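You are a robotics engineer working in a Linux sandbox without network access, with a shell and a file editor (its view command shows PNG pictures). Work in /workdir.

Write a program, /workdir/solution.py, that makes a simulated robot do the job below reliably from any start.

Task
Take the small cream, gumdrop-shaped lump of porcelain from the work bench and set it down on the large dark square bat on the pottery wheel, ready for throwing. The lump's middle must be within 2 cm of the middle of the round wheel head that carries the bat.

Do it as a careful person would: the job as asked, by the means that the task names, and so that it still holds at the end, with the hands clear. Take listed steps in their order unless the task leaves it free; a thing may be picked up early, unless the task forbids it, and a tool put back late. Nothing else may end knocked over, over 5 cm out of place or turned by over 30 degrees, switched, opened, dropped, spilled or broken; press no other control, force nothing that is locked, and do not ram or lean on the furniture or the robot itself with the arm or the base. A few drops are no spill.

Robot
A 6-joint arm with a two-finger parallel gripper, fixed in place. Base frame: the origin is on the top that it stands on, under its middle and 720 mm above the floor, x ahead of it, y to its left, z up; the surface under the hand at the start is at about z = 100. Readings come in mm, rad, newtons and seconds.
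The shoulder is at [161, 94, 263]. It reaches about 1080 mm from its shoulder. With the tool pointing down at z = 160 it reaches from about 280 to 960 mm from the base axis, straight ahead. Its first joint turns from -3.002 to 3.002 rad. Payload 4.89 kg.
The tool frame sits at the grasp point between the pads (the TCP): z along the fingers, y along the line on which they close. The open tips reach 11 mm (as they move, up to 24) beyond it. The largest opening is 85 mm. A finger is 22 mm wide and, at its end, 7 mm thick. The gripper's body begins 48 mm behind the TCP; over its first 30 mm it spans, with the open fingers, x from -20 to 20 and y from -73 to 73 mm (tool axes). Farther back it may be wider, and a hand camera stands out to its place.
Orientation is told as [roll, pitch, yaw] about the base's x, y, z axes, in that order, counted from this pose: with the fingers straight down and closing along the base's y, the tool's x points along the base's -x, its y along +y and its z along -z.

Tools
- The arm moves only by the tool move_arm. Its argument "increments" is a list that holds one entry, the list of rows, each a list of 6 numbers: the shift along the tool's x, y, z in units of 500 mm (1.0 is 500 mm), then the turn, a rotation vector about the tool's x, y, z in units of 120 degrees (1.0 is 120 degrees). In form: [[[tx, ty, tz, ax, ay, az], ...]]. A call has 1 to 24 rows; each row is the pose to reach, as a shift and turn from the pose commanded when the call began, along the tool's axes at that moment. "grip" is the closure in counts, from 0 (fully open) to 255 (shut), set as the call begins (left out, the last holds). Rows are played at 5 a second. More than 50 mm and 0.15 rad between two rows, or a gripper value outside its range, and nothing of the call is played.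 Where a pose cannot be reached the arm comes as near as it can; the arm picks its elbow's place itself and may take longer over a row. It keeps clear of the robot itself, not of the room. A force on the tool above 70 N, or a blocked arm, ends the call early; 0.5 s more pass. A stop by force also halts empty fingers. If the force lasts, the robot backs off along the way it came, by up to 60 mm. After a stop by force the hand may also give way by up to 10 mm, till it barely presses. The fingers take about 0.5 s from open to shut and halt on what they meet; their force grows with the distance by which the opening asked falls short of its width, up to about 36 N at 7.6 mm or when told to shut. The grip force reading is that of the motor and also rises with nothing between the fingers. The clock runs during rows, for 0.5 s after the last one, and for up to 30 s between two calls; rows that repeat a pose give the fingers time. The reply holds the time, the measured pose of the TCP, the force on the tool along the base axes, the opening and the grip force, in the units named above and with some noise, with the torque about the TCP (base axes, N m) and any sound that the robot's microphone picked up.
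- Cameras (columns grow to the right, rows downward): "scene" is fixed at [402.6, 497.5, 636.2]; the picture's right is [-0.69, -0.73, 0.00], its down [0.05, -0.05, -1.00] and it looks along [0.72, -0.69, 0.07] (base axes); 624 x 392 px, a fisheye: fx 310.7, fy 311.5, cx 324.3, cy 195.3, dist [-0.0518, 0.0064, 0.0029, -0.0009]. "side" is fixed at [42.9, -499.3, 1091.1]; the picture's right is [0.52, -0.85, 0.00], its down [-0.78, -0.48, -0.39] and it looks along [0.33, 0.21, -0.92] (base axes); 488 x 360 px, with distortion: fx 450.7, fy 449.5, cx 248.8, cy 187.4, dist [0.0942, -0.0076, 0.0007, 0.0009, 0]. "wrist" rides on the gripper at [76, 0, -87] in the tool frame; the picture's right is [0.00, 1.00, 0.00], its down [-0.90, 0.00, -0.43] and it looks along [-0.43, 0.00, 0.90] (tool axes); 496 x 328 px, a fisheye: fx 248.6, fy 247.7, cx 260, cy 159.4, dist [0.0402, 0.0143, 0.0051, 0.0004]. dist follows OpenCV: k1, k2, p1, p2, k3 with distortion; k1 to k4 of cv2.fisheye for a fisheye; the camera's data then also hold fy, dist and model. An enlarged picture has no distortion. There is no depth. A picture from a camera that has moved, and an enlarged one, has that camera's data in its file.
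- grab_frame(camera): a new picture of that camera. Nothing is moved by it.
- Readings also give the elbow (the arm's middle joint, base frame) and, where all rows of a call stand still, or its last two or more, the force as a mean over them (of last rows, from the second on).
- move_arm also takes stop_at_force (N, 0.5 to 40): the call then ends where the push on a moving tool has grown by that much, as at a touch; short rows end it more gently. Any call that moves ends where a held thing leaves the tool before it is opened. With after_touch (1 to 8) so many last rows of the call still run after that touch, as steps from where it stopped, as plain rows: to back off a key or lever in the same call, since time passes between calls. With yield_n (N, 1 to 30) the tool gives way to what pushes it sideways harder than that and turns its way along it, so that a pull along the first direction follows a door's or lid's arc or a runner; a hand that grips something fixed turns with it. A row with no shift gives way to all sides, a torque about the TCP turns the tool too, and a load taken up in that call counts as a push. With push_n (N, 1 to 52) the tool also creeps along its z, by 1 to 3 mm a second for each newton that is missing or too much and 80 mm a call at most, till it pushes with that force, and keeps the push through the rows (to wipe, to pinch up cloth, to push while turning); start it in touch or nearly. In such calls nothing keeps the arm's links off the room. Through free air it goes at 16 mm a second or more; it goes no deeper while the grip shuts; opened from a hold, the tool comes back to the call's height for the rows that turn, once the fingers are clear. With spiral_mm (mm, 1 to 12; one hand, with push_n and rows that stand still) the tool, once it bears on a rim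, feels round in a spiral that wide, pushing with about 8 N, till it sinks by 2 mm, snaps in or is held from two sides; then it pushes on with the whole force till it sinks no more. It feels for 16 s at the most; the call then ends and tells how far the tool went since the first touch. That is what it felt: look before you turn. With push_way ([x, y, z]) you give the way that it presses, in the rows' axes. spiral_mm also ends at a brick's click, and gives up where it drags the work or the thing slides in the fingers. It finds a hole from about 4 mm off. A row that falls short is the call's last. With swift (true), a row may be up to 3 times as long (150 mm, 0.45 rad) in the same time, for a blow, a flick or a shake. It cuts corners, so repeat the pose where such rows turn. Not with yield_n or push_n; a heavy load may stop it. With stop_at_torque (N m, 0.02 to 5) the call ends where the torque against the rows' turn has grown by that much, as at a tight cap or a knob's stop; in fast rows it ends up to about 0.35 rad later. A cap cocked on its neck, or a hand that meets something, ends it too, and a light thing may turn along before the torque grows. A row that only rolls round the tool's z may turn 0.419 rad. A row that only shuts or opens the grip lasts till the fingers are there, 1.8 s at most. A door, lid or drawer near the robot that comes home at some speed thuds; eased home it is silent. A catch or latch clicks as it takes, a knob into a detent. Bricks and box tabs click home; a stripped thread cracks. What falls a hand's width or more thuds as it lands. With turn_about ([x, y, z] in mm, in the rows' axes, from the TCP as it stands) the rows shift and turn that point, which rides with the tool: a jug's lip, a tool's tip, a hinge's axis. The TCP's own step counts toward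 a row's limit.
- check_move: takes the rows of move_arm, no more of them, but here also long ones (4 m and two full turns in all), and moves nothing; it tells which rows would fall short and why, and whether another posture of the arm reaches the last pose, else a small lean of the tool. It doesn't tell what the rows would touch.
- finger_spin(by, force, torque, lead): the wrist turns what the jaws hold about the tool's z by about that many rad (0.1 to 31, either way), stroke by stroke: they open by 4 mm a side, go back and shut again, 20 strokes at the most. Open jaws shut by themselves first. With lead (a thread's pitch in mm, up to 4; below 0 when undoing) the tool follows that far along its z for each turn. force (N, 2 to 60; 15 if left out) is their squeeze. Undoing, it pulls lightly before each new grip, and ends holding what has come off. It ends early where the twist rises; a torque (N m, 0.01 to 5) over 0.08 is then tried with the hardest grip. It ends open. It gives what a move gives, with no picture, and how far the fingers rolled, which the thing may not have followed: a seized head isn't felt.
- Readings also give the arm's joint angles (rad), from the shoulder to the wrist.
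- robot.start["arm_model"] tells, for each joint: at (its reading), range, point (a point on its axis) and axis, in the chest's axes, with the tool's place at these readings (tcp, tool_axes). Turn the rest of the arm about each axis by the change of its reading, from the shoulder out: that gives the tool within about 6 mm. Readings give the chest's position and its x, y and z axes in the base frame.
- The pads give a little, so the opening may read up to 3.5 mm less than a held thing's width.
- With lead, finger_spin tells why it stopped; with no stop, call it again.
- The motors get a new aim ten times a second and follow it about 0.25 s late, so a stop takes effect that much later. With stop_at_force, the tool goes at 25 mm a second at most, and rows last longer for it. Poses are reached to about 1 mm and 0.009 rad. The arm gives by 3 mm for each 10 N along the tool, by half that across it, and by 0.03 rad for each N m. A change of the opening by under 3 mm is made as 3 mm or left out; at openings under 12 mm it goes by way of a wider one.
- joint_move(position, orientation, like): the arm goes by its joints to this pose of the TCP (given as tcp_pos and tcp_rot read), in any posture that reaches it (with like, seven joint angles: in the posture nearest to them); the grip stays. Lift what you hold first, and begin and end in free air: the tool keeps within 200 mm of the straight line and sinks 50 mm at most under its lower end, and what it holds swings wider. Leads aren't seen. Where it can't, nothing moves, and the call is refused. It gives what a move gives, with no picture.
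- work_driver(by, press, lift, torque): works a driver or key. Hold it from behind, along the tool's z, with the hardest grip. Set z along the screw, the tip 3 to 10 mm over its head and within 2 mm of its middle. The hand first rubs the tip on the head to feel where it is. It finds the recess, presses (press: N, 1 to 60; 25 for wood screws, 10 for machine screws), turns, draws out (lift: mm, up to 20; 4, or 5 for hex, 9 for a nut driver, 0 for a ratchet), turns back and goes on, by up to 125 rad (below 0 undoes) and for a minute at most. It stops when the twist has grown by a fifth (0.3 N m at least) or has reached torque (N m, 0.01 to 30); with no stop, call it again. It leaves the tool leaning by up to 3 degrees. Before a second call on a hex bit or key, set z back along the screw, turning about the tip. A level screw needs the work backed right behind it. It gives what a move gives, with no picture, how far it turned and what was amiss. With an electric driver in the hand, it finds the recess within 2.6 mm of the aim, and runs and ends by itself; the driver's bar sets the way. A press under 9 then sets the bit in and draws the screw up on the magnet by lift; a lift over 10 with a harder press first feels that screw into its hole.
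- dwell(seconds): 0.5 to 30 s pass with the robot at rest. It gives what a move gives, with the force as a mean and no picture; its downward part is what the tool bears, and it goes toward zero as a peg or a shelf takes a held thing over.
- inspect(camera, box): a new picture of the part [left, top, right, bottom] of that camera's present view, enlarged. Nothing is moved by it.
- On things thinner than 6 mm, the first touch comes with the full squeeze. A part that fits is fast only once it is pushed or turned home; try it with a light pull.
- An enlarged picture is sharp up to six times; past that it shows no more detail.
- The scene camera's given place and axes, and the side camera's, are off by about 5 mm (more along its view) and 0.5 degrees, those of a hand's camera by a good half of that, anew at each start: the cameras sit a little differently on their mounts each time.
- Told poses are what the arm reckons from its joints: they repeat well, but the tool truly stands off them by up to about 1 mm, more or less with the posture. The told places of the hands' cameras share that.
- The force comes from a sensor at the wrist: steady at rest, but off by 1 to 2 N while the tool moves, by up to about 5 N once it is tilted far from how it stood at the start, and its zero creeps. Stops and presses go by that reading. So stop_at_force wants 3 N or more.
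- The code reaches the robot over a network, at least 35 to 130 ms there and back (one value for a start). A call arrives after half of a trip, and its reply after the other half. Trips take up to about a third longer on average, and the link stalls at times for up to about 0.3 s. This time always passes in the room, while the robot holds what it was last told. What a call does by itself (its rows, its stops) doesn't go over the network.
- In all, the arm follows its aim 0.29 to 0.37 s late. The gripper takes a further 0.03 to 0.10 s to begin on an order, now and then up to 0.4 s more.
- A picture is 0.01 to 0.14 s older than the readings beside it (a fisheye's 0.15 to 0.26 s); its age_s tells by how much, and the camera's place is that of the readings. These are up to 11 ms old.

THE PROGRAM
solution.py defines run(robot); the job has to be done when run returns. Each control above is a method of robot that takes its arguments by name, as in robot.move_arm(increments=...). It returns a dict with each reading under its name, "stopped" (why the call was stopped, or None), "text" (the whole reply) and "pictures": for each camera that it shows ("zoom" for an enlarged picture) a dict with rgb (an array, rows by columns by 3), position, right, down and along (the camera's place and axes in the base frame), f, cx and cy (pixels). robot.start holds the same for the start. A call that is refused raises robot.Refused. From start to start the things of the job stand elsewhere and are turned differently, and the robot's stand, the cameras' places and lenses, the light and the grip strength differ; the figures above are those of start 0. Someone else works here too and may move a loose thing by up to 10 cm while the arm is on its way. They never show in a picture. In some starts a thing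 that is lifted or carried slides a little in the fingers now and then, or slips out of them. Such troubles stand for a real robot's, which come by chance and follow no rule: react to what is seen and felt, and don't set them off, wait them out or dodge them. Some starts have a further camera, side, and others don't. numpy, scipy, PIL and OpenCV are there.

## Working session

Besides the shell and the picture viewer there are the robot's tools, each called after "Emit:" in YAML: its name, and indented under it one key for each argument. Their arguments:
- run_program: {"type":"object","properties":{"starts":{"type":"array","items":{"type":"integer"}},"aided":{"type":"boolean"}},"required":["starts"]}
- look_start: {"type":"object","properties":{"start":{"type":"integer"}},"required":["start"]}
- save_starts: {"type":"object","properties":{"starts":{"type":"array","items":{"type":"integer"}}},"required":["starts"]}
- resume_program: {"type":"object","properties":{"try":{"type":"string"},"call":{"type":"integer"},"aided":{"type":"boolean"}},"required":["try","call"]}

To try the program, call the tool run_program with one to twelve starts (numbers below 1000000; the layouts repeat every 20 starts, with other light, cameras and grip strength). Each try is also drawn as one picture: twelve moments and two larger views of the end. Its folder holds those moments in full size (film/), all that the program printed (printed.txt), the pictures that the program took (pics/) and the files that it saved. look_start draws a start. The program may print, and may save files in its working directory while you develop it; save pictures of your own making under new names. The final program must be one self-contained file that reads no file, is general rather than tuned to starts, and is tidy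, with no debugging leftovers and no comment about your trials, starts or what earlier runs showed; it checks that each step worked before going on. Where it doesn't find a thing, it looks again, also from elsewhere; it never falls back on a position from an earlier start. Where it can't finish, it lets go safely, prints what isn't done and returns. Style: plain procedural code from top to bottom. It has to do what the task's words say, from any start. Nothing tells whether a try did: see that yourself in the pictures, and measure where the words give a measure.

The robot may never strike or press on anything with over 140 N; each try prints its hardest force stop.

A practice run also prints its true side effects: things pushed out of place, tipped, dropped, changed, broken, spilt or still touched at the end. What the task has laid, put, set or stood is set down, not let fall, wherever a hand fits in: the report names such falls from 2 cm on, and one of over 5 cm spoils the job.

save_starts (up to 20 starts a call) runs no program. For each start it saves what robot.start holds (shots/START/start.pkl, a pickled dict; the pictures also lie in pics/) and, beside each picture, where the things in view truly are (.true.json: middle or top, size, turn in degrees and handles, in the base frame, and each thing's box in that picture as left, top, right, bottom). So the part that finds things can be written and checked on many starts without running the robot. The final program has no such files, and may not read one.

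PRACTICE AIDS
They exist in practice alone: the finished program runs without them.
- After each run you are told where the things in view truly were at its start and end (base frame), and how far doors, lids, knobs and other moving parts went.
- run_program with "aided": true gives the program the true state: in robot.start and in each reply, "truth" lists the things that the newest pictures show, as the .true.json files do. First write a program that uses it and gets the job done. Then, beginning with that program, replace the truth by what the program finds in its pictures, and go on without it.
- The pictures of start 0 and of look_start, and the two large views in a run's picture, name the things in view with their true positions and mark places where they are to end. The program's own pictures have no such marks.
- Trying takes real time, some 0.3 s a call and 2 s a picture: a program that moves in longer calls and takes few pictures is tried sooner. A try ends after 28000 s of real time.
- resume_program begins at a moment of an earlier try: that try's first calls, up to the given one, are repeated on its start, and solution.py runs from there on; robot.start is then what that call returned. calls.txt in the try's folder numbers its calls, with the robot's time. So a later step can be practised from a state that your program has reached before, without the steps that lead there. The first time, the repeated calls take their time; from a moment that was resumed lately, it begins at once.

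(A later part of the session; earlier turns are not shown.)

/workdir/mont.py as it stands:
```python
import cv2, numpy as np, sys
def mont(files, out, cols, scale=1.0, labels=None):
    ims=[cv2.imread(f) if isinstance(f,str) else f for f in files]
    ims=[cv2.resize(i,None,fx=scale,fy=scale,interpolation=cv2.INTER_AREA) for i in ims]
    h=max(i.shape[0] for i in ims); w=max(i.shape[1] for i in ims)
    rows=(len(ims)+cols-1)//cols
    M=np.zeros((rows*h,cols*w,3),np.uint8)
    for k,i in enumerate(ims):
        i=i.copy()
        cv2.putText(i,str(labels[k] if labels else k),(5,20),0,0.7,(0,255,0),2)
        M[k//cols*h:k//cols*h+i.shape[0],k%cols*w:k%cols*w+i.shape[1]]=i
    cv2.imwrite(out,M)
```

Emit:
run_program:
  starts: [13112,88873,142534,276195,390056,455517,561978,682439,709900,840361]

```text
start 13112: the program ran to its end; ended at 175 s after 107 calls; force stops 0; side effects: none; picture: runs/026_start13112/film.png
truly, at the start (base frame, mm): small porcelain lump middle [241.0, -520.0, 30.0]; wheel head top [711.0, -509.0, 173.0], turned 180.0 degrees; pottery wheel plug middle [250.0, -713.0, 70.0], turned -180.0 degrees; water pail middle [458.0, -228.0, 187.0], turned -180.0 degrees
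truly, at the end (base frame, mm): small porcelain lump middle [711.0, -509.0, 212.0]; wheel head top [711.0, -509.0, 173.0], turned -180.0 degrees; square bat middle [711.0, -509.0, 178.0], turned -154.0 degrees; wheel head middle [711.0, -509.0, 164.0], turned to 0.0 degrees (shut 0.0, open 360.0); wheel speed knob middle [665.0, -222.0, 116.0], turned to 0.0 degrees (shut 0.0, open 200.0); wheel direction switch middle [747.0, -203.0, 108.0], turned to 14.0 degrees (shut 14.0, open -14.0); water pail middle [458.0, -228.0, 187.0], turned -180.0 degrees; wheel power switch middle [806.0, -188.0, 108.0], turned to 14.0 degrees (shut 14.0, open -14.0)
truly, parts that move: wheel head turns from 0 (shut) to 360 (open) degrees: -0 at the start, -0 to -0 on the way, 0 at the end; wheel speed knob turns from 0 (shut) to 200 (open) degrees: 0 at the start, 0 to 0 on the way, 0 at the end; wheel direction switch turns from 14 (shut) to -14 (open) degrees: 14 at the start, 14 to 14 on the way, 14 at the end; wheel power switch turns from 14 (shut) to -14 (open) degrees: 14 at the start, 14 to 14 on the way, 14 at the end; clay scale tare button slides from 0 (shut) to 2 (open) mm: -0 at the start, -0 to -0 on the way, -0 at the end
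Done: the lump stands on the bat, 0 mm from the wheel's middle.

start 88873: the program ran to its end; ended at 168 s after 107 calls; force stops 0; side effects: none; picture: runs/026_start88873/film.png
truly, at the start (base frame, mm): small porcelain lump middle [241.0, -520.0, 30.0]; wheel head top [711.0, -509.0, 173.0], turned 180.0 degrees; pottery wheel plug middle [250.0, -713.0, 70.0], turned -180.0 degrees; clay scale tare button middle [-105.0, -527.0, 19.0], slid to -0.0 (shut 0.0, open 2.0); clay scale middle [-50.0, -613.0, 9.0], turned 180.0 degrees
truly, at the end (base frame, mm): small porcelain lump middle [711.0, -509.0, 212.0]; wheel head top [711.0, -509.0, 173.0], turned -180.0 degrees; square bat middle [711.0, -509.0, 178.0], turned -154.0 degrees; wheel head middle [711.0, -509.0, 164.0], turned to 0.0 degrees (shut 0.0, open 360.0); wheel speed knob middle [665.0, -222.0, 116.0], turned to 0.0 degrees (shut 0.0, open 200.0); wheel direction switch middle [747.0, -203.0, 108.0], turned to 14.0 degrees (shut 14.0, open -14.0); water pail middle [458.0, -228.0, 187.0], turned -180.0 degrees; wheel power switch middle [806.0, -188.0, 108.0], turned to 14.0 degrees (shut 14.0, open -14.0)
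truly, parts that move: clay scale tare button slides from 0 (shut) to 2 (open) mm: -0 at the start, -0 to -0 on the way, -0 at the end; wheel head turns from 0 (shut) to 360 (open) degrees: -0 at the start, -0 to -0 on the way, 0 at the end; wheel speed knob turns from 0 (shut) to 200 (open) degrees: 0 at the start, 0 to 0 on the way, 0 at the end; wheel direction switch turns from 14 (shut) to -14 (open) degrees: 14 at the start, 14 to 14 on the way, 14 at the end; wheel power switch turns from 14 (shut) to -14 (open) degrees: 14 at the start, 14 to 14 on the way, 14 at the end
Done: the lump stands on the bat, 0 mm from the wheel's middle.

start 142534: the program ran to its end; ended at 165 s after 103 calls; force stops 0; side effects: none; picture: runs/026_start142534/film.png
truly, at the start (base frame, mm): small porcelain lump middle [241.0, -520.0, 30.0]; wheel head top [711.0, -509.0, 173.0], turned 180.0 degrees; water pail middle [458.0, -228.0, 187.0], turned -180.0 degrees; wheel speed knob middle [665.0, -222.0, 116.0], turned to 0.0 degrees (shut 0.0, open 200.0)
truly, at the end (base frame, mm): small porcelain lump middle [711.0, -508.0, 212.0]; wheel head top [711.0, -509.0, 173.0], turned -180.0 degrees; square bat middle [711.0, -509.0, 178.0], turned -154.0 degrees; wheel head middle [711.0, -509.0, 164.0], turned to 0.0 degrees (shut 0.0, open 360.0); wheel speed knob middle [665.0, -222.0, 116.0], turned to 0.0 degrees (shut 0.0, open 200.0); wheel direction switch middle [747.0, -203.0, 108.0], turned to 14.0 degrees (shut 14.0, open -14.0); water pail middle [458.0, -228.0, 187.0], turned -180.0 degrees; wheel power switch middle [806.0, -188.0, 108.0], turned to 14.0 degrees (shut 14.0, open -14.0)
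truly, parts that move: wheel speed knob turns from 0 (shut) to 200 (open) degrees: 0 at the start, 0 to 0 on the way, 0 at the end; wheel direction switch turns from 14 (shut) to -14 (open) degrees: 14 at the start, 14 to 14 on the way, 14 at the end; wheel power switch turns from 14 (shut) to -14 (open) degrees: 14 at the start, 14 to 14 on the way, 14 at the end; wheel head turns from 0 (shut) to 360 (open) degrees: -0 at the start, -0 to -0 on the way, 0 at the end
Done: the lump stands on the bat, 1 mm from the wheel's middle.

start 276195: the program ran to its end; ended at 164 s after 103 calls; force stops 0; side effects: none; picture: runs/026_start276195/film.png
truly, at the start (base frame, mm): small porcelain lump middle [241.0, -520.0, 30.0]; wheel head top [711.0, -509.0, 173.0], turned 180.0 degrees; water pail middle [458.0, -228.0, 187.0], turned -180.0 degrees; wheel speed knob middle [665.0, -222.0, 116.0], turned to 0.0 degrees (shut 0.0, open 200.0)
truly, at the end (base frame, mm): small porcelain lump middle [711.0, -509.0, 212.0]; wheel head top [711.0, -509.0, 173.0], turned -180.0 degrees; square bat middle [711.0, -509.0, 178.0], turned -154.0 degrees; wheel head middle [711.0, -509.0, 164.0], turned to 0.0 degrees (shut 0.0, open 360.0); wheel speed knob middle [665.0, -222.0, 116.0], turned to 0.0 degrees (shut 0.0, open 200.0); wheel direction switch middle [747.0, -203.0, 108.0], turned to 14.0 degrees (shut 14.0, open -14.0); wheel power switch middle [806.0, -188.0, 108.0], turned to 14.0 degrees (shut 14.0, open -14.0); water pail middle [458.0, -228.0, 187.0], turned -180.0 degrees
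truly, parts that move: wheel speed knob turns from 0 (shut) to 200 (open) degrees: 0 at the start, 0 to 0 on the way, 0 at the end; wheel head turns from 0 (shut) to 360 (open) degrees: -0 at the start, -0 to -0 on the way, 0 at the end; wheel direction switch turns from 14 (shut) to -14 (open) degrees: 14 at the start, 14 to 14 on the way, 14 at the end; wheel power switch turns from 14 (shut) to -14 (open) degrees: 14 at the start, 14 to 14 on the way, 14 at the end; clay scale tare button slides from 0 (shut) to 2 (open) mm: -0 at the start, -0 to -0 on the way, -0 at the end
Done: the lump stands on the bat, 2 mm from the wheel's middle.

start 390056: the program ran to its end; ended at 169 s after 107 calls; force stops 0; side effects: none; picture: runs/026_start390056/film.png
truly, at the start (base frame, mm): small porcelain lump middle [241.0, -520.0, 30.0]; wheel head top [711.0, -509.0, 173.0], turned 180.0 degrees; pottery wheel plug middle [250.0, -713.0, 70.0], turned -180.0 degrees; pottery wheel cord middle [370.0, -647.0, 8.0]; water pail middle [458.0, -228.0, 187.0], turned -180.0 degrees
truly, at the end (base frame, mm): small porcelain lump middle [711.0, -508.0, 212.0]; wheel head top [711.0, -509.0, 173.0], turned -180.0 degrees; square bat middle [711.0, -509.0, 178.0], turned -154.0 degrees; wheel head middle [711.0, -509.0, 164.0], turned to 0.0 degrees (shut 0.0, open 360.0); wheel speed knob middle [665.0, -222.0, 116.0], turned to 0.0 degrees (shut 0.0, open 200.0); wheel direction switch middle [747.0, -203.0, 108.0], turned to 14.0 degrees (shut 14.0, open -14.0); water pail middle [458.0, -228.0, 187.0], turned -180.0 degrees; wheel power switch middle [806.0, -188.0, 108.0], turned to 14.0 degrees (shut 14.0, open -14.0)
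truly, parts that move: wheel head turns from 0 (shut) to 360 (open) degrees: -0 at the start, -0 to -0 on the way, 0 at the end; wheel speed knob turns from 0 (shut) to 200 (open) degrees: 0 at the start, 0 to 0 on the way, 0 at the end; wheel direction switch turns from 14 (shut) to -14 (open) degrees: 14 at the start, 14 to 14 on the way, 14 at the end; wheel power switch turns from 14 (shut) to -14 (open) degrees: 14 at the start, 14 to 14 on the way, 14 at the end; clay scale tare button slides from 0 (shut) to 2 (open) mm: -0 at the start, -0 to -0 on the way, -0 at the end
Done: the lump stands on the bat, 1 mm from the wheel's middle.

start 455517: the program ran to its end; ended at 180 s after 110 calls; force stops 0; side effects: none; picture: runs/026_start455517/film.png
truly, at the start (base frame, mm): small porcelain lump middle [241.0, -520.0, 30.0]; wheel head top [711.0, -509.0, 173.0], turned 180.0 degrees; water pail middle [458.0, -228.0, 187.0], turned -180.0 degrees; pottery wheel plug middle [250.0, -713.0, 70.0], turned -180.0 degrees; pottery wheel cord middle [370.0, -647.0, 8.0]; square bat middle [711.0, -509.0, 178.0], turned -154.0 degrees
truly, at the end (base frame, mm): small porcelain lump middle [711.0, -507.0, 212.0]; wheel head top [711.0, -509.0, 173.0], turned -180.0 degrees; square bat middle [711.0, -509.0, 178.0], turned -154.0 degrees; wheel head middle [711.0, -509.0, 164.0], turned to 0.0 degrees (shut 0.0, open 360.0); wheel speed knob middle [665.0, -222.0, 116.0], turned to 0.0 degrees (shut 0.0, open 200.0); wheel direction switch middle [747.0, -203.0, 108.0], turned to 14.0 degrees (shut 14.0, open -14.0); water pail middle [458.0, -228.0, 187.0], turned -180.0 degrees; wheel power switch middle [806.0, -188.0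, 108.0], turned to 14.0 degrees (shut 14.0, open -14.0)
truly, parts that move: wheel head turns from 0 (shut) to 360 (open) degrees: -0 at the start, -0 to -0 on the way, 0 at the end; wheel speed knob turns from 0 (shut) to 200 (open) degrees: 0 at the start, 0 to 0 on the way, 0 at the end; wheel direction switch turns from 14 (shut) to -14 (open) degrees: 14 at the start, 14 to 14 on the way, 14 at the end; wheel power switch turns from 14 (shut) to -14 (open) degrees: 14 at the start, 14 to 14 on the way, 14 at the end; clay scale tare button slides from 0 (shut) to 2 (open) mm: -0 at the start, -0 to -0 on the way, -0 at the end
Done: the lump stands on the bat, 2 mm from the wheel's middle.

start 561978: the program ran to its end; ended at 172 s after 103 calls; force stops 0; side effects: none; picture: runs/026_start561978/film.png
truly, at the start (base frame, mm): small porcelain lump middle [241.0, -520.0, 30.0]; wheel head top [711.0, -509.0, 173.0], turned 180.0 degrees; water pail middle [458.0, -228.0, 187.0], turned -180.0 degrees; wheel speed knob middle [665.0, -222.0, 116.0], turned to 0.0 degrees (shut 0.0, open 200.0); wheel direction switch middle [747.0, -203.0, 108.0], turned to 14.0 degrees (shut 14.0, open -14.0); wheel power switch middle [806.0, -188.0, 108.0], turned to 14.0 degrees (shut 14.0, open -14.0)
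truly, at the end (base frame, mm): small porcelain lump middle [710.0, -509.0, 212.0]; wheel head top [711.0, -509.0, 173.0], turned -180.0 degrees; square bat middle [711.0, -509.0, 178.0], turned -154.0 degrees; wheel head middle [711.0, -509.0, 164.0], turned to 0.0 degrees (shut 0.0, open 360.0); wheel speed knob middle [665.0, -222.0, 116.0], turned to 0.0 degrees (shut 0.0, open 200.0); wheel direction switch middle [747.0, -203.0, 108.0], turned to 14.0 degrees (shut 14.0, open -14.0); water pail middle [458.0, -228.0, 187.0], turned -180.0 degrees; wheel power switch middle [806.0, -188.0, 108.0], turned to 14.0 degrees (shut 14.0, open -14.0)
truly, parts that move: wheel speed knob turns from 0 (shut) to 200 (open) degrees: 0 at the start, 0 to 0 on the way, 0 at the end; wheel direction switch turns from 14 (shut) to -14 (open) degrees: 14 at the start, 14 to 14 on the way, 14 at the end; wheel power switch turns from 14 (shut) to -14 (open) degrees: 14 at the start, 14 to 14 on the way, 14 at the end; wheel head turns from 0 (shut) to 360 (open) degrees: -0 at the start, -0 to -0 on the way, 0 at the end; clay scale tare button slides from 0 (shut) to 2 (open) mm: -0 at the start, -0 to -0 on the way, -0 at the end
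Done: the lump stands on the bat, 1 mm from the wheel's middle.

start 682439: the program ran to its end; ended at 168 s after 105 calls; force stops 0; side effects: none; picture: runs/026_start682439/film.png
truly, at the start (base frame, mm): small porcelain lump middle [241.0, -520.0, 30.0]; wheel head top [711.0, -509.0, 173.0], turned 180.0 degrees; water pail middle [458.0, -228.0, 187.0], turned -180.0 degrees
truly, at the end (base frame, mm): small porcelain lump middle [711.0, -509.0, 212.0]; wheel head top [711.0, -509.0, 173.0], turned -180.0 degrees; square bat middle [711.0, -509.0, 178.0], turned -154.0 degrees; wheel head middle [711.0, -509.0, 164.0], turned to 0.0 degrees (shut 0.0, open 360.0); wheel speed knob middle [665.0, -222.0, 116.0], turned to 0.0 degrees (shut 0.0, open 200.0); wheel direction switch middle [747.0, -203.0, 108.0], turned to 14.0 degrees (shut 14.0, open -14.0); water pail middle [458.0, -228.0, 187.0], turned -180.0 degrees; wheel power switch middle [806.0, -188.0, 108.0], turned to 14.0 degrees (shut 14.0, open -14.0)
truly, parts that move: wheel head turns from 0 (shut) to 360 (open) degrees: -0 at the start, -0 to -0 on the way, 0 at the end; wheel speed knob turns from 0 (shut) to 200 (open) degrees: 0 at the start, 0 to 0 on the way, 0 at the end; wheel direction switch turns from 14 (shut) to -14 (open) degrees: 14 at the start, 14 to 14 on the way, 14 at the end; wheel power switch turns from 14 (shut) to -14 (open) degrees: 14 at the start, 14 to 14 on the way, 14 at the end; clay scale tare button slides from 0 (shut) to 2 (open) mm: -0 at the start, -0 to -0 on the way, -0 at the end
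Done: the lump stands on the bat, 0 mm from the wheel's middle.

start 709900: the program ran to its end; ended at 175 s after 105 calls; force stops 0; side effects: none; picture: runs/026_start709900/film.png
truly, at the start (base frame, mm): small porcelain lump middle [191.0, -520.0, 30.0]; wheel head top [661.0, -509.0, 173.0], turned 180.0 degrees; water pail middle [408.0, -228.0, 187.0], turned -180.0 degrees; square bat middle [661.0, -509.0, 178.0], turned -154.0 degrees; wheel head middle [661.0, -509.0, 164.0], turned to -0.0 degrees (shut 0.0, open 360.0)
truly, at the end (base frame, mm): small porcelain lump middle [661.0, -508.0, 212.0]; square bat middle [661.0, -509.0, 178.0], turned -154.0 degrees; wheel head middle [661.0, -509.0, 164.0], turned to 0.0 degrees (shut 0.0, open 360.0); wheel speed knob middle [615.0, -222.0, 116.0], turned to 0.0 degrees (shut 0.0, open 200.0); wheel direction switch middle [697.0, -203.0, 108.0], turned to 14.0 degrees (shut 14.0, open -14.0); water pail middle [408.0, -228.0, 187.0], turned -180.0 degrees; wheel power switch middle [756.0, -188.0, 108.0], turned to 14.0 degrees (shut 14.0, open -14.0)
truly, parts that move: wheel head turns from 0 (shut) to 360 (open) degrees: -0 at the start, -0 to -0 on the way, 0 at the end; wheel speed knob turns from 0 (shut) to 200 (open) degrees: 0 at the start, 0 to 0 on the way, 0 at the end; wheel direction switch turns from 14 (shut) to -14 (open) degrees: 14 at the start, 14 to 14 on the way, 14 at the end; wheel power switch turns from 14 (shut) to -14 (open) degrees: 14 at the start, 14 to 14 on the way, 14 at the end; clay scale tare button slides from 0 (shut) to 2 (open) mm: -0 at the start, -0 to -0 on the way, -0 at the end; wheel head turns from 0 (shut) to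 360 (open) degrees: 0 at the start, 0 to 0 on the way, 0 at the end
Done: the lump stands on the bat, 1 mm from the wheel's middle.

start 840361: the program ran to its end; ended at 177 s after 110 calls; force stops 0; side effects: none; picture: runs/026_start840361/film.png
truly, at the start (base frame, mm): small porcelain lump middle [191.0, -520.0, 30.0]; wheel head top [661.0, -509.0, 173.0], turned 180.0 degrees; water pail middle [408.0, -228.0, 187.0], turned -180.0 degrees; pottery wheel plug middle [200.0, -713.0, 70.0], turned -180.0 degrees
truly, at the end (base frame, mm): small porcelain lump middle [661.0, -509.0, 212.0]; wheel head top [661.0, -509.0, 173.0], turned -180.0 degrees; square bat middle [661.0, -509.0, 178.0], turned -154.0 degrees; wheel head middle [661.0, -509.0, 164.0], turned to 0.0 degrees (shut 0.0, open 360.0); wheel speed knob middle [615.0, -222.0, 116.0], turned to 0.0 degrees (shut 0.0, open 200.0); wheel direction switch middle [697.0, -203.0, 108.0], turned to 14.0 degrees (shut 14.0, open -14.0); water pail middle [408.0, -228.0, 187.0], turned -180.0 degrees; wheel power switch middle [756.0, -188.0, 108.0], turned to 14.0 degrees (shut 14.0, open -14.0)
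truly, parts that move: wheel head turns from 0 (shut) to 360 (open) degrees: -0 at the start, -0 to -0 on the way, 0 at the end; wheel speed knob turns from 0 (shut) to 200 (open) degrees: 0 at the start, 0 to 0 on the way, 0 at the end; wheel direction switch turns from 14 (shut) to -14 (open) degrees: 14 at the start, 14 to 14 on the way, 14 at the end; wheel power switch turns from 14 (shut) to -14 (open) degrees: 14 at the start, 14 to 14 on the way, 14 at the end; clay scale tare button slides from 0 (shut) to 2 (open) mm: -0 at the start, -0 to -0 on the way, -0 at the end
Done: the lump stands on the bat, 0 mm from the wheel's middle.
```

Emit:
run_program:
  starts: [24682,97543,183904,238765,327446,419087,536228,657369,764510,951731]

```text
start 24682: the program ran to its end; ended at 168 s after 107 calls; force stops 0; side effects: none; picture: runs/027_start24682/film.png
truly, at the start (base frame, mm): small porcelain lump middle [241.0, -520.0, 30.0]; wheel head top [711.0, -509.0, 173.0], turned 180.0 degrees; water pail middle [458.0, -228.0, 187.0], turned -180.0 degrees; pottery wheel plug middle [250.0, -713.0, 70.0], turned -180.0 degrees
truly, at the end (base frame, mm): small porcelain lump middle [711.0, -508.0, 212.0]; wheel head top [711.0, -509.0, 173.0], turned -180.0 degrees; square bat middle [710.0, -509.0, 178.0], turned -154.0 degrees; wheel head middle [711.0, -509.0, 164.0], turned to 0.0 degrees (shut 0.0, open 360.0); wheel speed knob middle [665.0, -222.0, 116.0], turned to 0.0 degrees (shut 0.0, open 200.0); wheel direction switch middle [747.0, -203.0, 108.0], turned to 14.0 degrees (shut 14.0, open -14.0); wheel power switch middle [806.0, -188.0, 108.0], turned to 14.0 degrees (shut 14.0, open -14.0); water pail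 middle [458.0, -228.0, 187.0], turned -180.0 degrees
truly, parts that move: wheel head turns from 0 (shut) to 360 (open) degrees: -0 at the start, -0 to -0 on the way, 0 at the end; wheel speed knob turns from 0 (shut) to 200 (open) degrees: 0 at the start, 0 to 0 on the way, 0 at the end; wheel direction switch turns from 14 (shut) to -14 (open) degrees: 14 at the start, 14 to 14 on the way, 14 at the end; wheel power switch turns from 14 (shut) to -14 (open) degrees: 14 at the start, 14 to 14 on the way, 14 at the end; clay scale tare button slides from 0 (shut) to 2 (open) mm: -0 at the start, -0 to -0 on the way, -0 at the end
Done: the lump stands on the bat, 1 mm from the wheel's middle.

start 97543: the program ran to its end; ended at 177 s after 110 calls; force stops 0; side effects: none; picture: runs/027_start97543/film.png
truly, at the start (base frame, mm): small porcelain lump middle [241.0, -520.0, 30.0]; wheel head top [711.0, -509.0, 173.0], turned 180.0 degrees; clay scale tare button middle [-23.0, -564.0, 19.0], slid to -0.0 (shut 0.0, open 2.0); clay scale middle [32.0, -650.0, 9.0], turned 180.0 degrees; pottery wheel plug middle [250.0, -713.0, 70.0], turned -180.0 degrees; bisque beaker middle [-118.0, -480.0, 45.0], turned 180.0 degrees
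truly, at the end (base frame, mm): small porcelain lump middle [711.0, -508.0, 212.0]; wheel head top [711.0, -509.0, 173.0], turned -180.0 degrees; square bat middle [711.0, -509.0, 178.0], turned -155.0 degrees; wheel head middle [711.0, -509.0, 164.0], turned to 0.0 degrees (shut 0.0, open 360.0); wheel speed knob middle [665.0, -222.0, 116.0], turned to 0.0 degrees (shut 0.0, open 200.0); wheel direction switch middle [747.0, -203.0, 108.0], turned to 14.0 degrees (shut 14.0, open -14.0); water pail middle [458.0, -228.0, 187.0], turned -180.0 degrees; wheel power switch middle [806.0, -188.0, 108.0], turned to 14.0 degrees (shut 14.0, open -14.0)
truly, parts that move: clay scale tare button slides from 0 (shut) to 2 (open) mm: -0 at the start, -0 to -0 on the way, -0 at the end; wheel head turns from 0 (shut) to 360 (open) degrees: -0 at the start, -0 to -0 on the way, 0 at the end; wheel speed knob turns from 0 (shut) to 200 (open) degrees: 0 at the start, 0 to 0 on the way, 0 at the end; wheel direction switch turns from 14 (shut) to -14 (open) degrees: 14 at the start, 14 to 14 on the way, 14 at the end; wheel power switch turns from 14 (shut) to -14 (open) degrees: 14 at the start, 14 to 14 on the way, 14 at the end
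Done: the lump stands on the bat, 2 mm from the wheel's middle.

start 183904: the program ran to its end; ended at 162 s after 103 calls; force stops 0; side effects: none; picture: runs/027_start183904/film.png
truly, at the start (base frame, mm): small porcelain lump middle [241.0, -520.0, 30.0]; wheel head top [711.0, -509.0, 173.0], turned 180.0 degrees; pottery wheel plug middle [250.0, -713.0, 70.0], turned -180.0 degrees; clay scale tare button middle [-32.0, -564.0, 19.0], slid to -0.0 (shut 0.0, open 2.0); clay scale middle [23.0, -650.0, 9.0], turned 180.0 degrees
truly, at the end (base frame, mm): small porcelain lump middle [710.0, -509.0, 212.0]; wheel head top [711.0, -509.0, 173.0], turned -180.0 degrees; square bat middle [711.0, -509.0, 178.0], turned -154.0 degrees; wheel head middle [711.0, -509.0, 164.0], turned to 0.0 degrees (shut 0.0, open 360.0); wheel speed knob middle [665.0, -222.0, 116.0], turned to 0.0 degrees (shut 0.0, open 200.0); wheel direction switch middle [747.0, -203.0, 108.0], turned to 14.0 degrees (shut 14.0, open -14.0); water pail middle [458.0, -228.0, 187.0], turned -180.0 degrees; wheel power switch middle [806.0, -188.0, 108.0], turned to 14.0 degrees (shut 14.0, open -14.0)
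truly, parts that move: clay scale tare button slides from 0 (shut) to 2 (open) mm: -0 at the start, -0 to -0 on the way, -0 at the end; wheel head turns from 0 (shut) to 360 (open) degrees: -0 at the start, -0 to -0 on the way, 0 at the end; wheel speed knob turns from 0 (shut) to 200 (open) degrees: 0 at the start, 0 to 0 on the way, 0 at the end; wheel direction switch turns from 14 (shut) to -14 (open) degrees: 14 at the start, 14 to 14 on the way, 14 at the end; wheel power switch turns from 14 (shut) to -14 (open) degrees: 14 at the start, 14 to 14 on the way, 14 at the end
Done: the lump stands on the bat, 1 mm from the wheel's middle.

start 238765: the program ran to its end; ended at 164 s after 105 calls; force stops 0; side effects: none; picture: runs/027_start238765/film.png
truly, at the start (base frame, mm): small porcelain lump middle [241.0, -520.0, 30.0]; wheel head top [711.0, -509.0, 173.0], turned 180.0 degrees; water pail middle [458.0, -228.0, 187.0], turned -180.0 degrees; wheel speed knob middle [665.0, -222.0, 116.0], turned to 0.0 degrees (shut 0.0, open 200.0)
truly, at the end (base frame, mm): small porcelain lump middle [711.0, -507.0, 212.0]; wheel head top [711.0, -509.0, 173.0], turned -180.0 degrees; square bat middle [711.0, -509.0, 178.0], turned -154.0 degrees; wheel head middle [711.0, -509.0, 164.0], turned to 0.0 degrees (shut 0.0, open 360.0); wheel speed knob middle [665.0, -222.0, 116.0], turned to 0.0 degrees (shut 0.0, open 200.0); wheel direction switch middle [747.0, -203.0, 108.0], turned to 14.0 degrees (shut 14.0, open -14.0); water pail middle [458.0, -228.0, 187.0], turned -180.0 degrees; wheel power switch middle [806.0, -188.0, 108.0], turned to 14.0 degrees (shut 14.0, open -14.0)
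truly, parts that move: wheel speed knob turns from 0 (shut) to 200 (open) degrees: 0 at the start, 0 to 0 on the way, 0 at the end; wheel head turns from 0 (shut) to 360 (open) degrees: -0 at the start, -0 to -0 on the way, 0 at the end; wheel direction switch turns from 14 (shut) to -14 (open) degrees: 14 at the start, 14 to 14 on the way, 14 at the end; wheel power switch turns from 14 (shut) to -14 (open) degrees: 14 at the start, 14 to 14 on the way, 14 at the end; clay scale tare button slides from 0 (shut) to 2 (open) mm: -0 at the start, -0 to -0 on the way, -0 at the end
Done: the lump stands on the bat, 2 mm from the wheel's middle.

start 327446: the program ran to its end; ended at 166 s after 107 calls; force stops 0; side effects: none; picture: runs/027_start327446/film.png
truly, at the start (base frame, mm): small porcelain lump middle [241.0, -520.0, 30.0]; wheel head top [711.0, -509.0, 173.0], turned 180.0 degrees; water pail middle [458.0, -228.0, 187.0], turned -180.0 degrees; pottery wheel plug middle [250.0, -713.0, 70.0], turned -180.0 degrees; pottery wheel cord middle [370.0, -647.0, 8.0]; square bat middle [711.0, -509.0, 178.0], turned -154.0 degrees; wheel head middle [711.0, -509.0, 164.0], turned to -0.0 degrees (shut 0.0, open 360.0)
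truly, at the end (base frame, mm): small porcelain lump middle [711.0, -507.0, 212.0]; wheel head top [711.0, -509.0, 173.0], turned -180.0 degrees; square bat middle [711.0, -509.0, 178.0], turned -154.0 degrees; wheel head middle [711.0, -509.0, 164.0], turned to 0.0 degrees (shut 0.0, open 360.0); wheel speed knob middle [665.0, -222.0, 116.0], turned to 0.0 degrees (shut 0.0, open 200.0); wheel direction switch middle [747.0, -203.0, 108.0], turned to 14.0 degrees (shut 14.0, open -14.0); water pail middle [458.0, -228.0, 187.0], turned -180.0 degrees; wheel power switch middle [806.0, -188.0, 108.0], turned to 14.0 degrees (shut 14.0, open -14.0)
truly, parts that move: wheel head turns from 0 (shut) to 360 (open) degrees: -0 at the start, -0 to -0 on the way, 0 at the end; wheel speed knob turns from 0 (shut) to 200 (open) degrees: 0 at the start, 0 to 0 on the way, 0 at the end; wheel direction switch turns from 14 (shut) to -14 (open) degrees: 14 at the start, 14 to 14 on the way, 14 at the end; wheel power switch turns from 14 (shut) to -14 (open) degrees: 14 at the start, 14 to 14 on the way, 14 at the end; clay scale tare button slides from 0 (shut) to 2 (open) mm: -0 at the start, -0 to -0 on the way, -0 at the end
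Done: the lump stands on the bat, 2 mm from the wheel's middle.

start 419087: the program ran to its end; ended at 167 s after 107 calls; force stops 0; side effects: none; picture: runs/027_start419087/film.png
truly, at the start (base frame, mm): small porcelain lump middle [241.0, -520.0, 30.0]; wheel head top [711.0, -509.0, 173.0], turned 180.0 degrees; pottery wheel plug middle [250.0, -713.0, 70.0], turned -180.0 degrees
truly, at the end (base frame, mm): small porcelain lump middle [711.0, -507.0, 212.0]; wheel head top [711.0, -509.0, 173.0], turned -180.0 degrees; square bat middle [709.0, -509.0, 178.0], turned -154.0 degrees; wheel head middle [711.0, -509.0, 164.0], turned to 0.0 degrees (shut 0.0, open 360.0); wheel speed knob middle [665.0, -222.0, 116.0], turned to 0.0 degrees (shut 0.0, open 200.0); wheel direction switch middle [747.0, -203.0, 108.0], turned to 14.0 degrees (shut 14.0, open -14.0); water pail middle [458.0, -228.0, 187.0], turned -180.0 degrees; wheel power switch middle [806.0, -188.0, 108.0], turned to 14.0 degrees (shut 14.0, open -14.0)
truly, parts that move: wheel head turns from 0 (shut) to 360 (open) degrees: -0 at the start, -0 to -0 on the way, 0 at the end; wheel speed knob turns from 0 (shut) to 200 (open) degrees: 0 at the start, 0 to 0 on the way, 0 at the end; wheel direction switch turns from 14 (shut) to -14 (open) degrees: 14 at the start, 14 to 14 on the way, 14 at the end; wheel power switch turns from 14 (shut) to -14 (open) degrees: 14 at the start, 14 to 14 on the way, 14 at the end
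Done: the lump stands on the bat, 2 mm from the wheel's middle.

start 536228: the program ran to its end; ended at 168 s after 101 calls; force stops 0; side effects: none; picture: runs/027_start536228/film.png
truly, at the start (base frame, mm): small porcelain lump middle [241.0, -520.0, 30.0]; wheel head top [711.0, -509.0, 173.0], turned 180.0 degrees; pottery wheel plug middle [250.0, -713.0, 70.0], turned -180.0 degrees
truly, at the end (base frame, mm): small porcelain lump middle [710.0, -507.0, 212.0]; wheel head top [711.0, -509.0, 173.0], turned -180.0 degrees; square bat middle [711.0, -509.0, 178.0], turned -154.0 degrees; wheel head middle [711.0, -509.0, 164.0], turned to 0.0 degrees (shut 0.0, open 360.0); wheel speed knob middle [665.0, -222.0, 116.0], turned to 0.0 degrees (shut 0.0, open 200.0); wheel direction switch middle [747.0, -203.0, 108.0], turned to 14.0 degrees (shut 14.0, open -14.0); water pail middle [458.0, -228.0, 187.0], turned -180.0 degrees; wheel power switch middle [806.0, -188.0, 108.0], turned to 14.0 degrees (shut 14.0, open -14.0)
truly, parts that move: wheel head turns from 0 (shut) to 360 (open) degrees: -0 at the start, -0 to -0 on the way, 0 at the end; wheel speed knob turns from 0 (shut) to 200 (open) degrees: 0 at the start, 0 to 0 on the way, 0 at the end; wheel direction switch turns from 14 (shut) to -14 (open) degrees: 14 at the start, 14 to 14 on the way, 14 at the end; wheel power switch turns from 14 (shut) to -14 (open) degrees: 14 at the start, 14 to 14 on the way, 14 at the end; clay scale tare button slides from 0 (shut) to 2 (open) mm: -0 at the start, -0 to -0 on the way, -0 at the end
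Done: the lump stands on the bat, 2 mm from the wheel's middle.

start 657369: the program ran to its end; ended at 167 s after 107 calls; force stops 0; side effects: none; picture: runs/027_start657369/film.png
truly, at the start (base frame, mm): small porcelain lump middle [241.0, -520.0, 30.0]; wheel head top [711.0, -509.0, 173.0], turned 180.0 degrees; water pail middle [458.0, -228.0, 187.0], turned -180.0 degrees; pottery wheel plug middle [250.0, -713.0, 70.0], turned -180.0 degrees; pottery wheel cord middle [370.0, -647.0, 8.0]
truly, at the end (base frame, mm): small porcelain lump middle [710.0, -509.0, 212.0]; wheel head top [711.0, -509.0, 173.0], turned -180.0 degrees; square bat middle [711.0, -509.0, 178.0], turned -154.0 degrees; wheel head middle [711.0, -509.0, 164.0], turned to 0.0 degrees (shut 0.0, open 360.0); wheel speed knob middle [665.0, -222.0, 116.0], turned to 0.0 degrees (shut 0.0, open 200.0); wheel direction switch middle [747.0, -203.0, 108.0], turned to 14.0 degrees (shut 14.0, open -14.0); water pail middle [458.0, -228.0, 187.0], turned -180.0 degrees; wheel power switch middle [806.0, -188.0, 108.0], turned to 14.0 degrees (shut 14.0, open -14.0)
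truly, parts that move: wheel head turns from 0 (shut) to 360 (open) degrees: -0 at the start, -0 to -0 on the way, 0 at the end; wheel speed knob turns from 0 (shut) to 200 (open) degrees: 0 at the start, 0 to 0 on the way, 0 at the end; wheel direction switch turns from 14 (shut) to -14 (open) degrees: 14 at the start, 14 to 14 on the way, 14 at the end; wheel power switch turns from 14 (shut) to -14 (open) degrees: 14 at the start, 14 to 14 on the way, 14 at the end; clay scale tare button slides from 0 (shut) to 2 (open) mm: -0 at the start, -0 to -0 on the way, -0 at the end
Done: the lump stands on the bat, 1 mm from the wheel's middle.

start 764510: the program ran to its end; ended at 172 s after 103 calls; force stops 0; side effects: none; picture: runs/027_start764510/film.png
truly, at the start (base frame, mm): small porcelain lump middle [241.0, -520.0, 30.0]; wheel head top [711.0, -509.0, 173.0], turned 180.0 degrees; water pail middle [458.0, -228.0, 187.0], turned -180.0 degrees; wheel speed knob middle [665.0, -222.0, 116.0], turned to 0.0 degrees (shut 0.0, open 200.0); wheel direction switch middle [747.0, -203.0, 108.0], turned to 14.0 degrees (shut 14.0, open -14.0); wheel power switch middle [806.0, -188.0, 108.0], turned to 14.0 degrees (shut 14.0, open -14.0)
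truly, at the end (base frame, mm): small porcelain lump middle [710.0, -509.0, 212.0]; wheel head top [711.0, -509.0, 173.0], turned -180.0 degrees; square bat middle [711.0, -509.0, 178.0], turned -154.0 degrees; wheel head middle [711.0, -509.0, 164.0], turned to 0.0 degrees (shut 0.0, open 360.0); wheel speed knob middle [665.0, -222.0, 116.0], turned to 0.0 degrees (shut 0.0, open 200.0); wheel direction switch middle [747.0, -203.0, 108.0], turned to 14.0 degrees (shut 14.0, open -14.0); water pail middle [458.0, -228.0, 187.0], turned -180.0 degrees; wheel power switch middle [806.0, -188.0, 108.0], turned to 14.0 degrees (shut 14.0, open -14.0)
truly, parts that move: wheel speed knob turns from 0 (shut) to 200 (open) degrees: 0 at the start, 0 to 0 on the way, 0 at the end; wheel direction switch turns from 14 (shut) to -14 (open) degrees: 14 at the start, 14 to 14 on the way, 14 at the end; wheel power switch turns from 14 (shut) to -14 (open) degrees: 14 at the start, 14 to 14 on the way, 14 at the end; wheel head turns from 0 (shut) to 360 (open) degrees: -0 at the start, -0 to -0 on the way, 0 at the end
Done: the lump stands on the bat, 1 mm from the wheel's middle.

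start 951731: the program ran to its end; ended at 182 s after 114 calls; force stops 0; side effects: none; picture: runs/027_start951731/film.png
truly, at the start (base frame, mm): small porcelain lump middle [191.0, -520.0, 30.0]; wheel head top [661.0, -509.0, 173.0], turned 180.0 degrees; pottery wheel plug middle [200.0, -713.0, 70.0], turned -180.0 degrees; clay scale middle [-100.0, -516.0, 9.0], turned 180.0 degrees; water pail middle [408.0, -228.0, 187.0], turned -180.0 degrees; pottery wheel cord middle [320.0, -647.0, 8.0]; clay scale tare button middle [-155.0, -430.0, 19.0], slid to -0.0 (shut 0.0, open 2.0)
truly, at the end (base frame, mm): small porcelain lump middle [661.0, -509.0, 212.0]; wheel head top [661.0, -509.0, 173.0], turned -180.0 degrees; square bat middle [661.0, -509.0, 178.0], turned -154.0 degrees; wheel head middle [661.0, -509.0, 164.0], turned to 0.0 degrees (shut 0.0, open 360.0); wheel speed knob middle [615.0, -222.0, 116.0], turned to 0.0 degrees (shut 0.0, open 200.0); wheel direction switch middle [697.0, -203.0, 108.0], turned to 14.0 degrees (shut 14.0, open -14.0); water pail middle [408.0, -228.0, 187.0], turned -180.0 degrees; wheel power switch middle [756.0, -188.0, 108.0], turned to 14.0 degrees (shut 14.0, open -14.0)
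truly, parts that move: clay scale tare button slides from 0 (shut) to 2 (open) mm: -0 at the start, -0 to -0 on the way, -0 at the end; wheel head turns from 0 (shut) to 360 (open) degrees: -0 at the start, -0 to -0 on the way, 0 at the end; wheel speed knob turns from 0 (shut) to 200 (open) degrees: 0 at the start, 0 to 0 on the way, 0 at the end; wheel direction switch turns from 14 (shut) to -14 (open) degrees: 14 at the start, 14 to 14 on the way, 14 at the end; wheel power switch turns from 14 (shut) to -14 (open) degrees: 14 at the start, 14 to 14 on the way, 14 at the end
Done: the lump stands on the bat, 1 mm from the wheel's middle.
```

```bash
cd /workdir && md5sum solution.py runs/027_start951731/solution.py && grep -c "open(\|_log\|truth\|SCEN" solution.py; awk 'length>120' solution.py | wc -l; python - <<'E'
import glob,cv2
from mont import mont
ds=sorted(glob.glob('runs/02[67]_*'))
ims=[cv2.imread(sorted(glob.glob(d+'/pics/*wrist.png'))[-1])[0:240,120:400] for d in ds]
mont(ims,'v/a.png',7,0.6,[d.split('start')[1] for d in ds])
E
```

```text
bc50e284067b4400b8a1a2c2e7a97732  solution.py
bc50e284067b4400b8a1a2c2e7a97732  runs/027_start951731/solution.py
0
0
```

View /workdir/v/a.png

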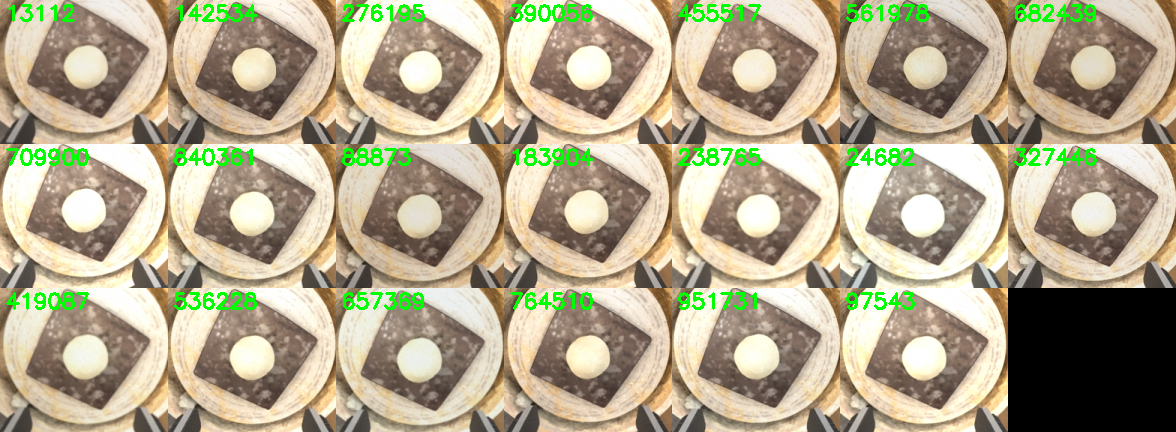

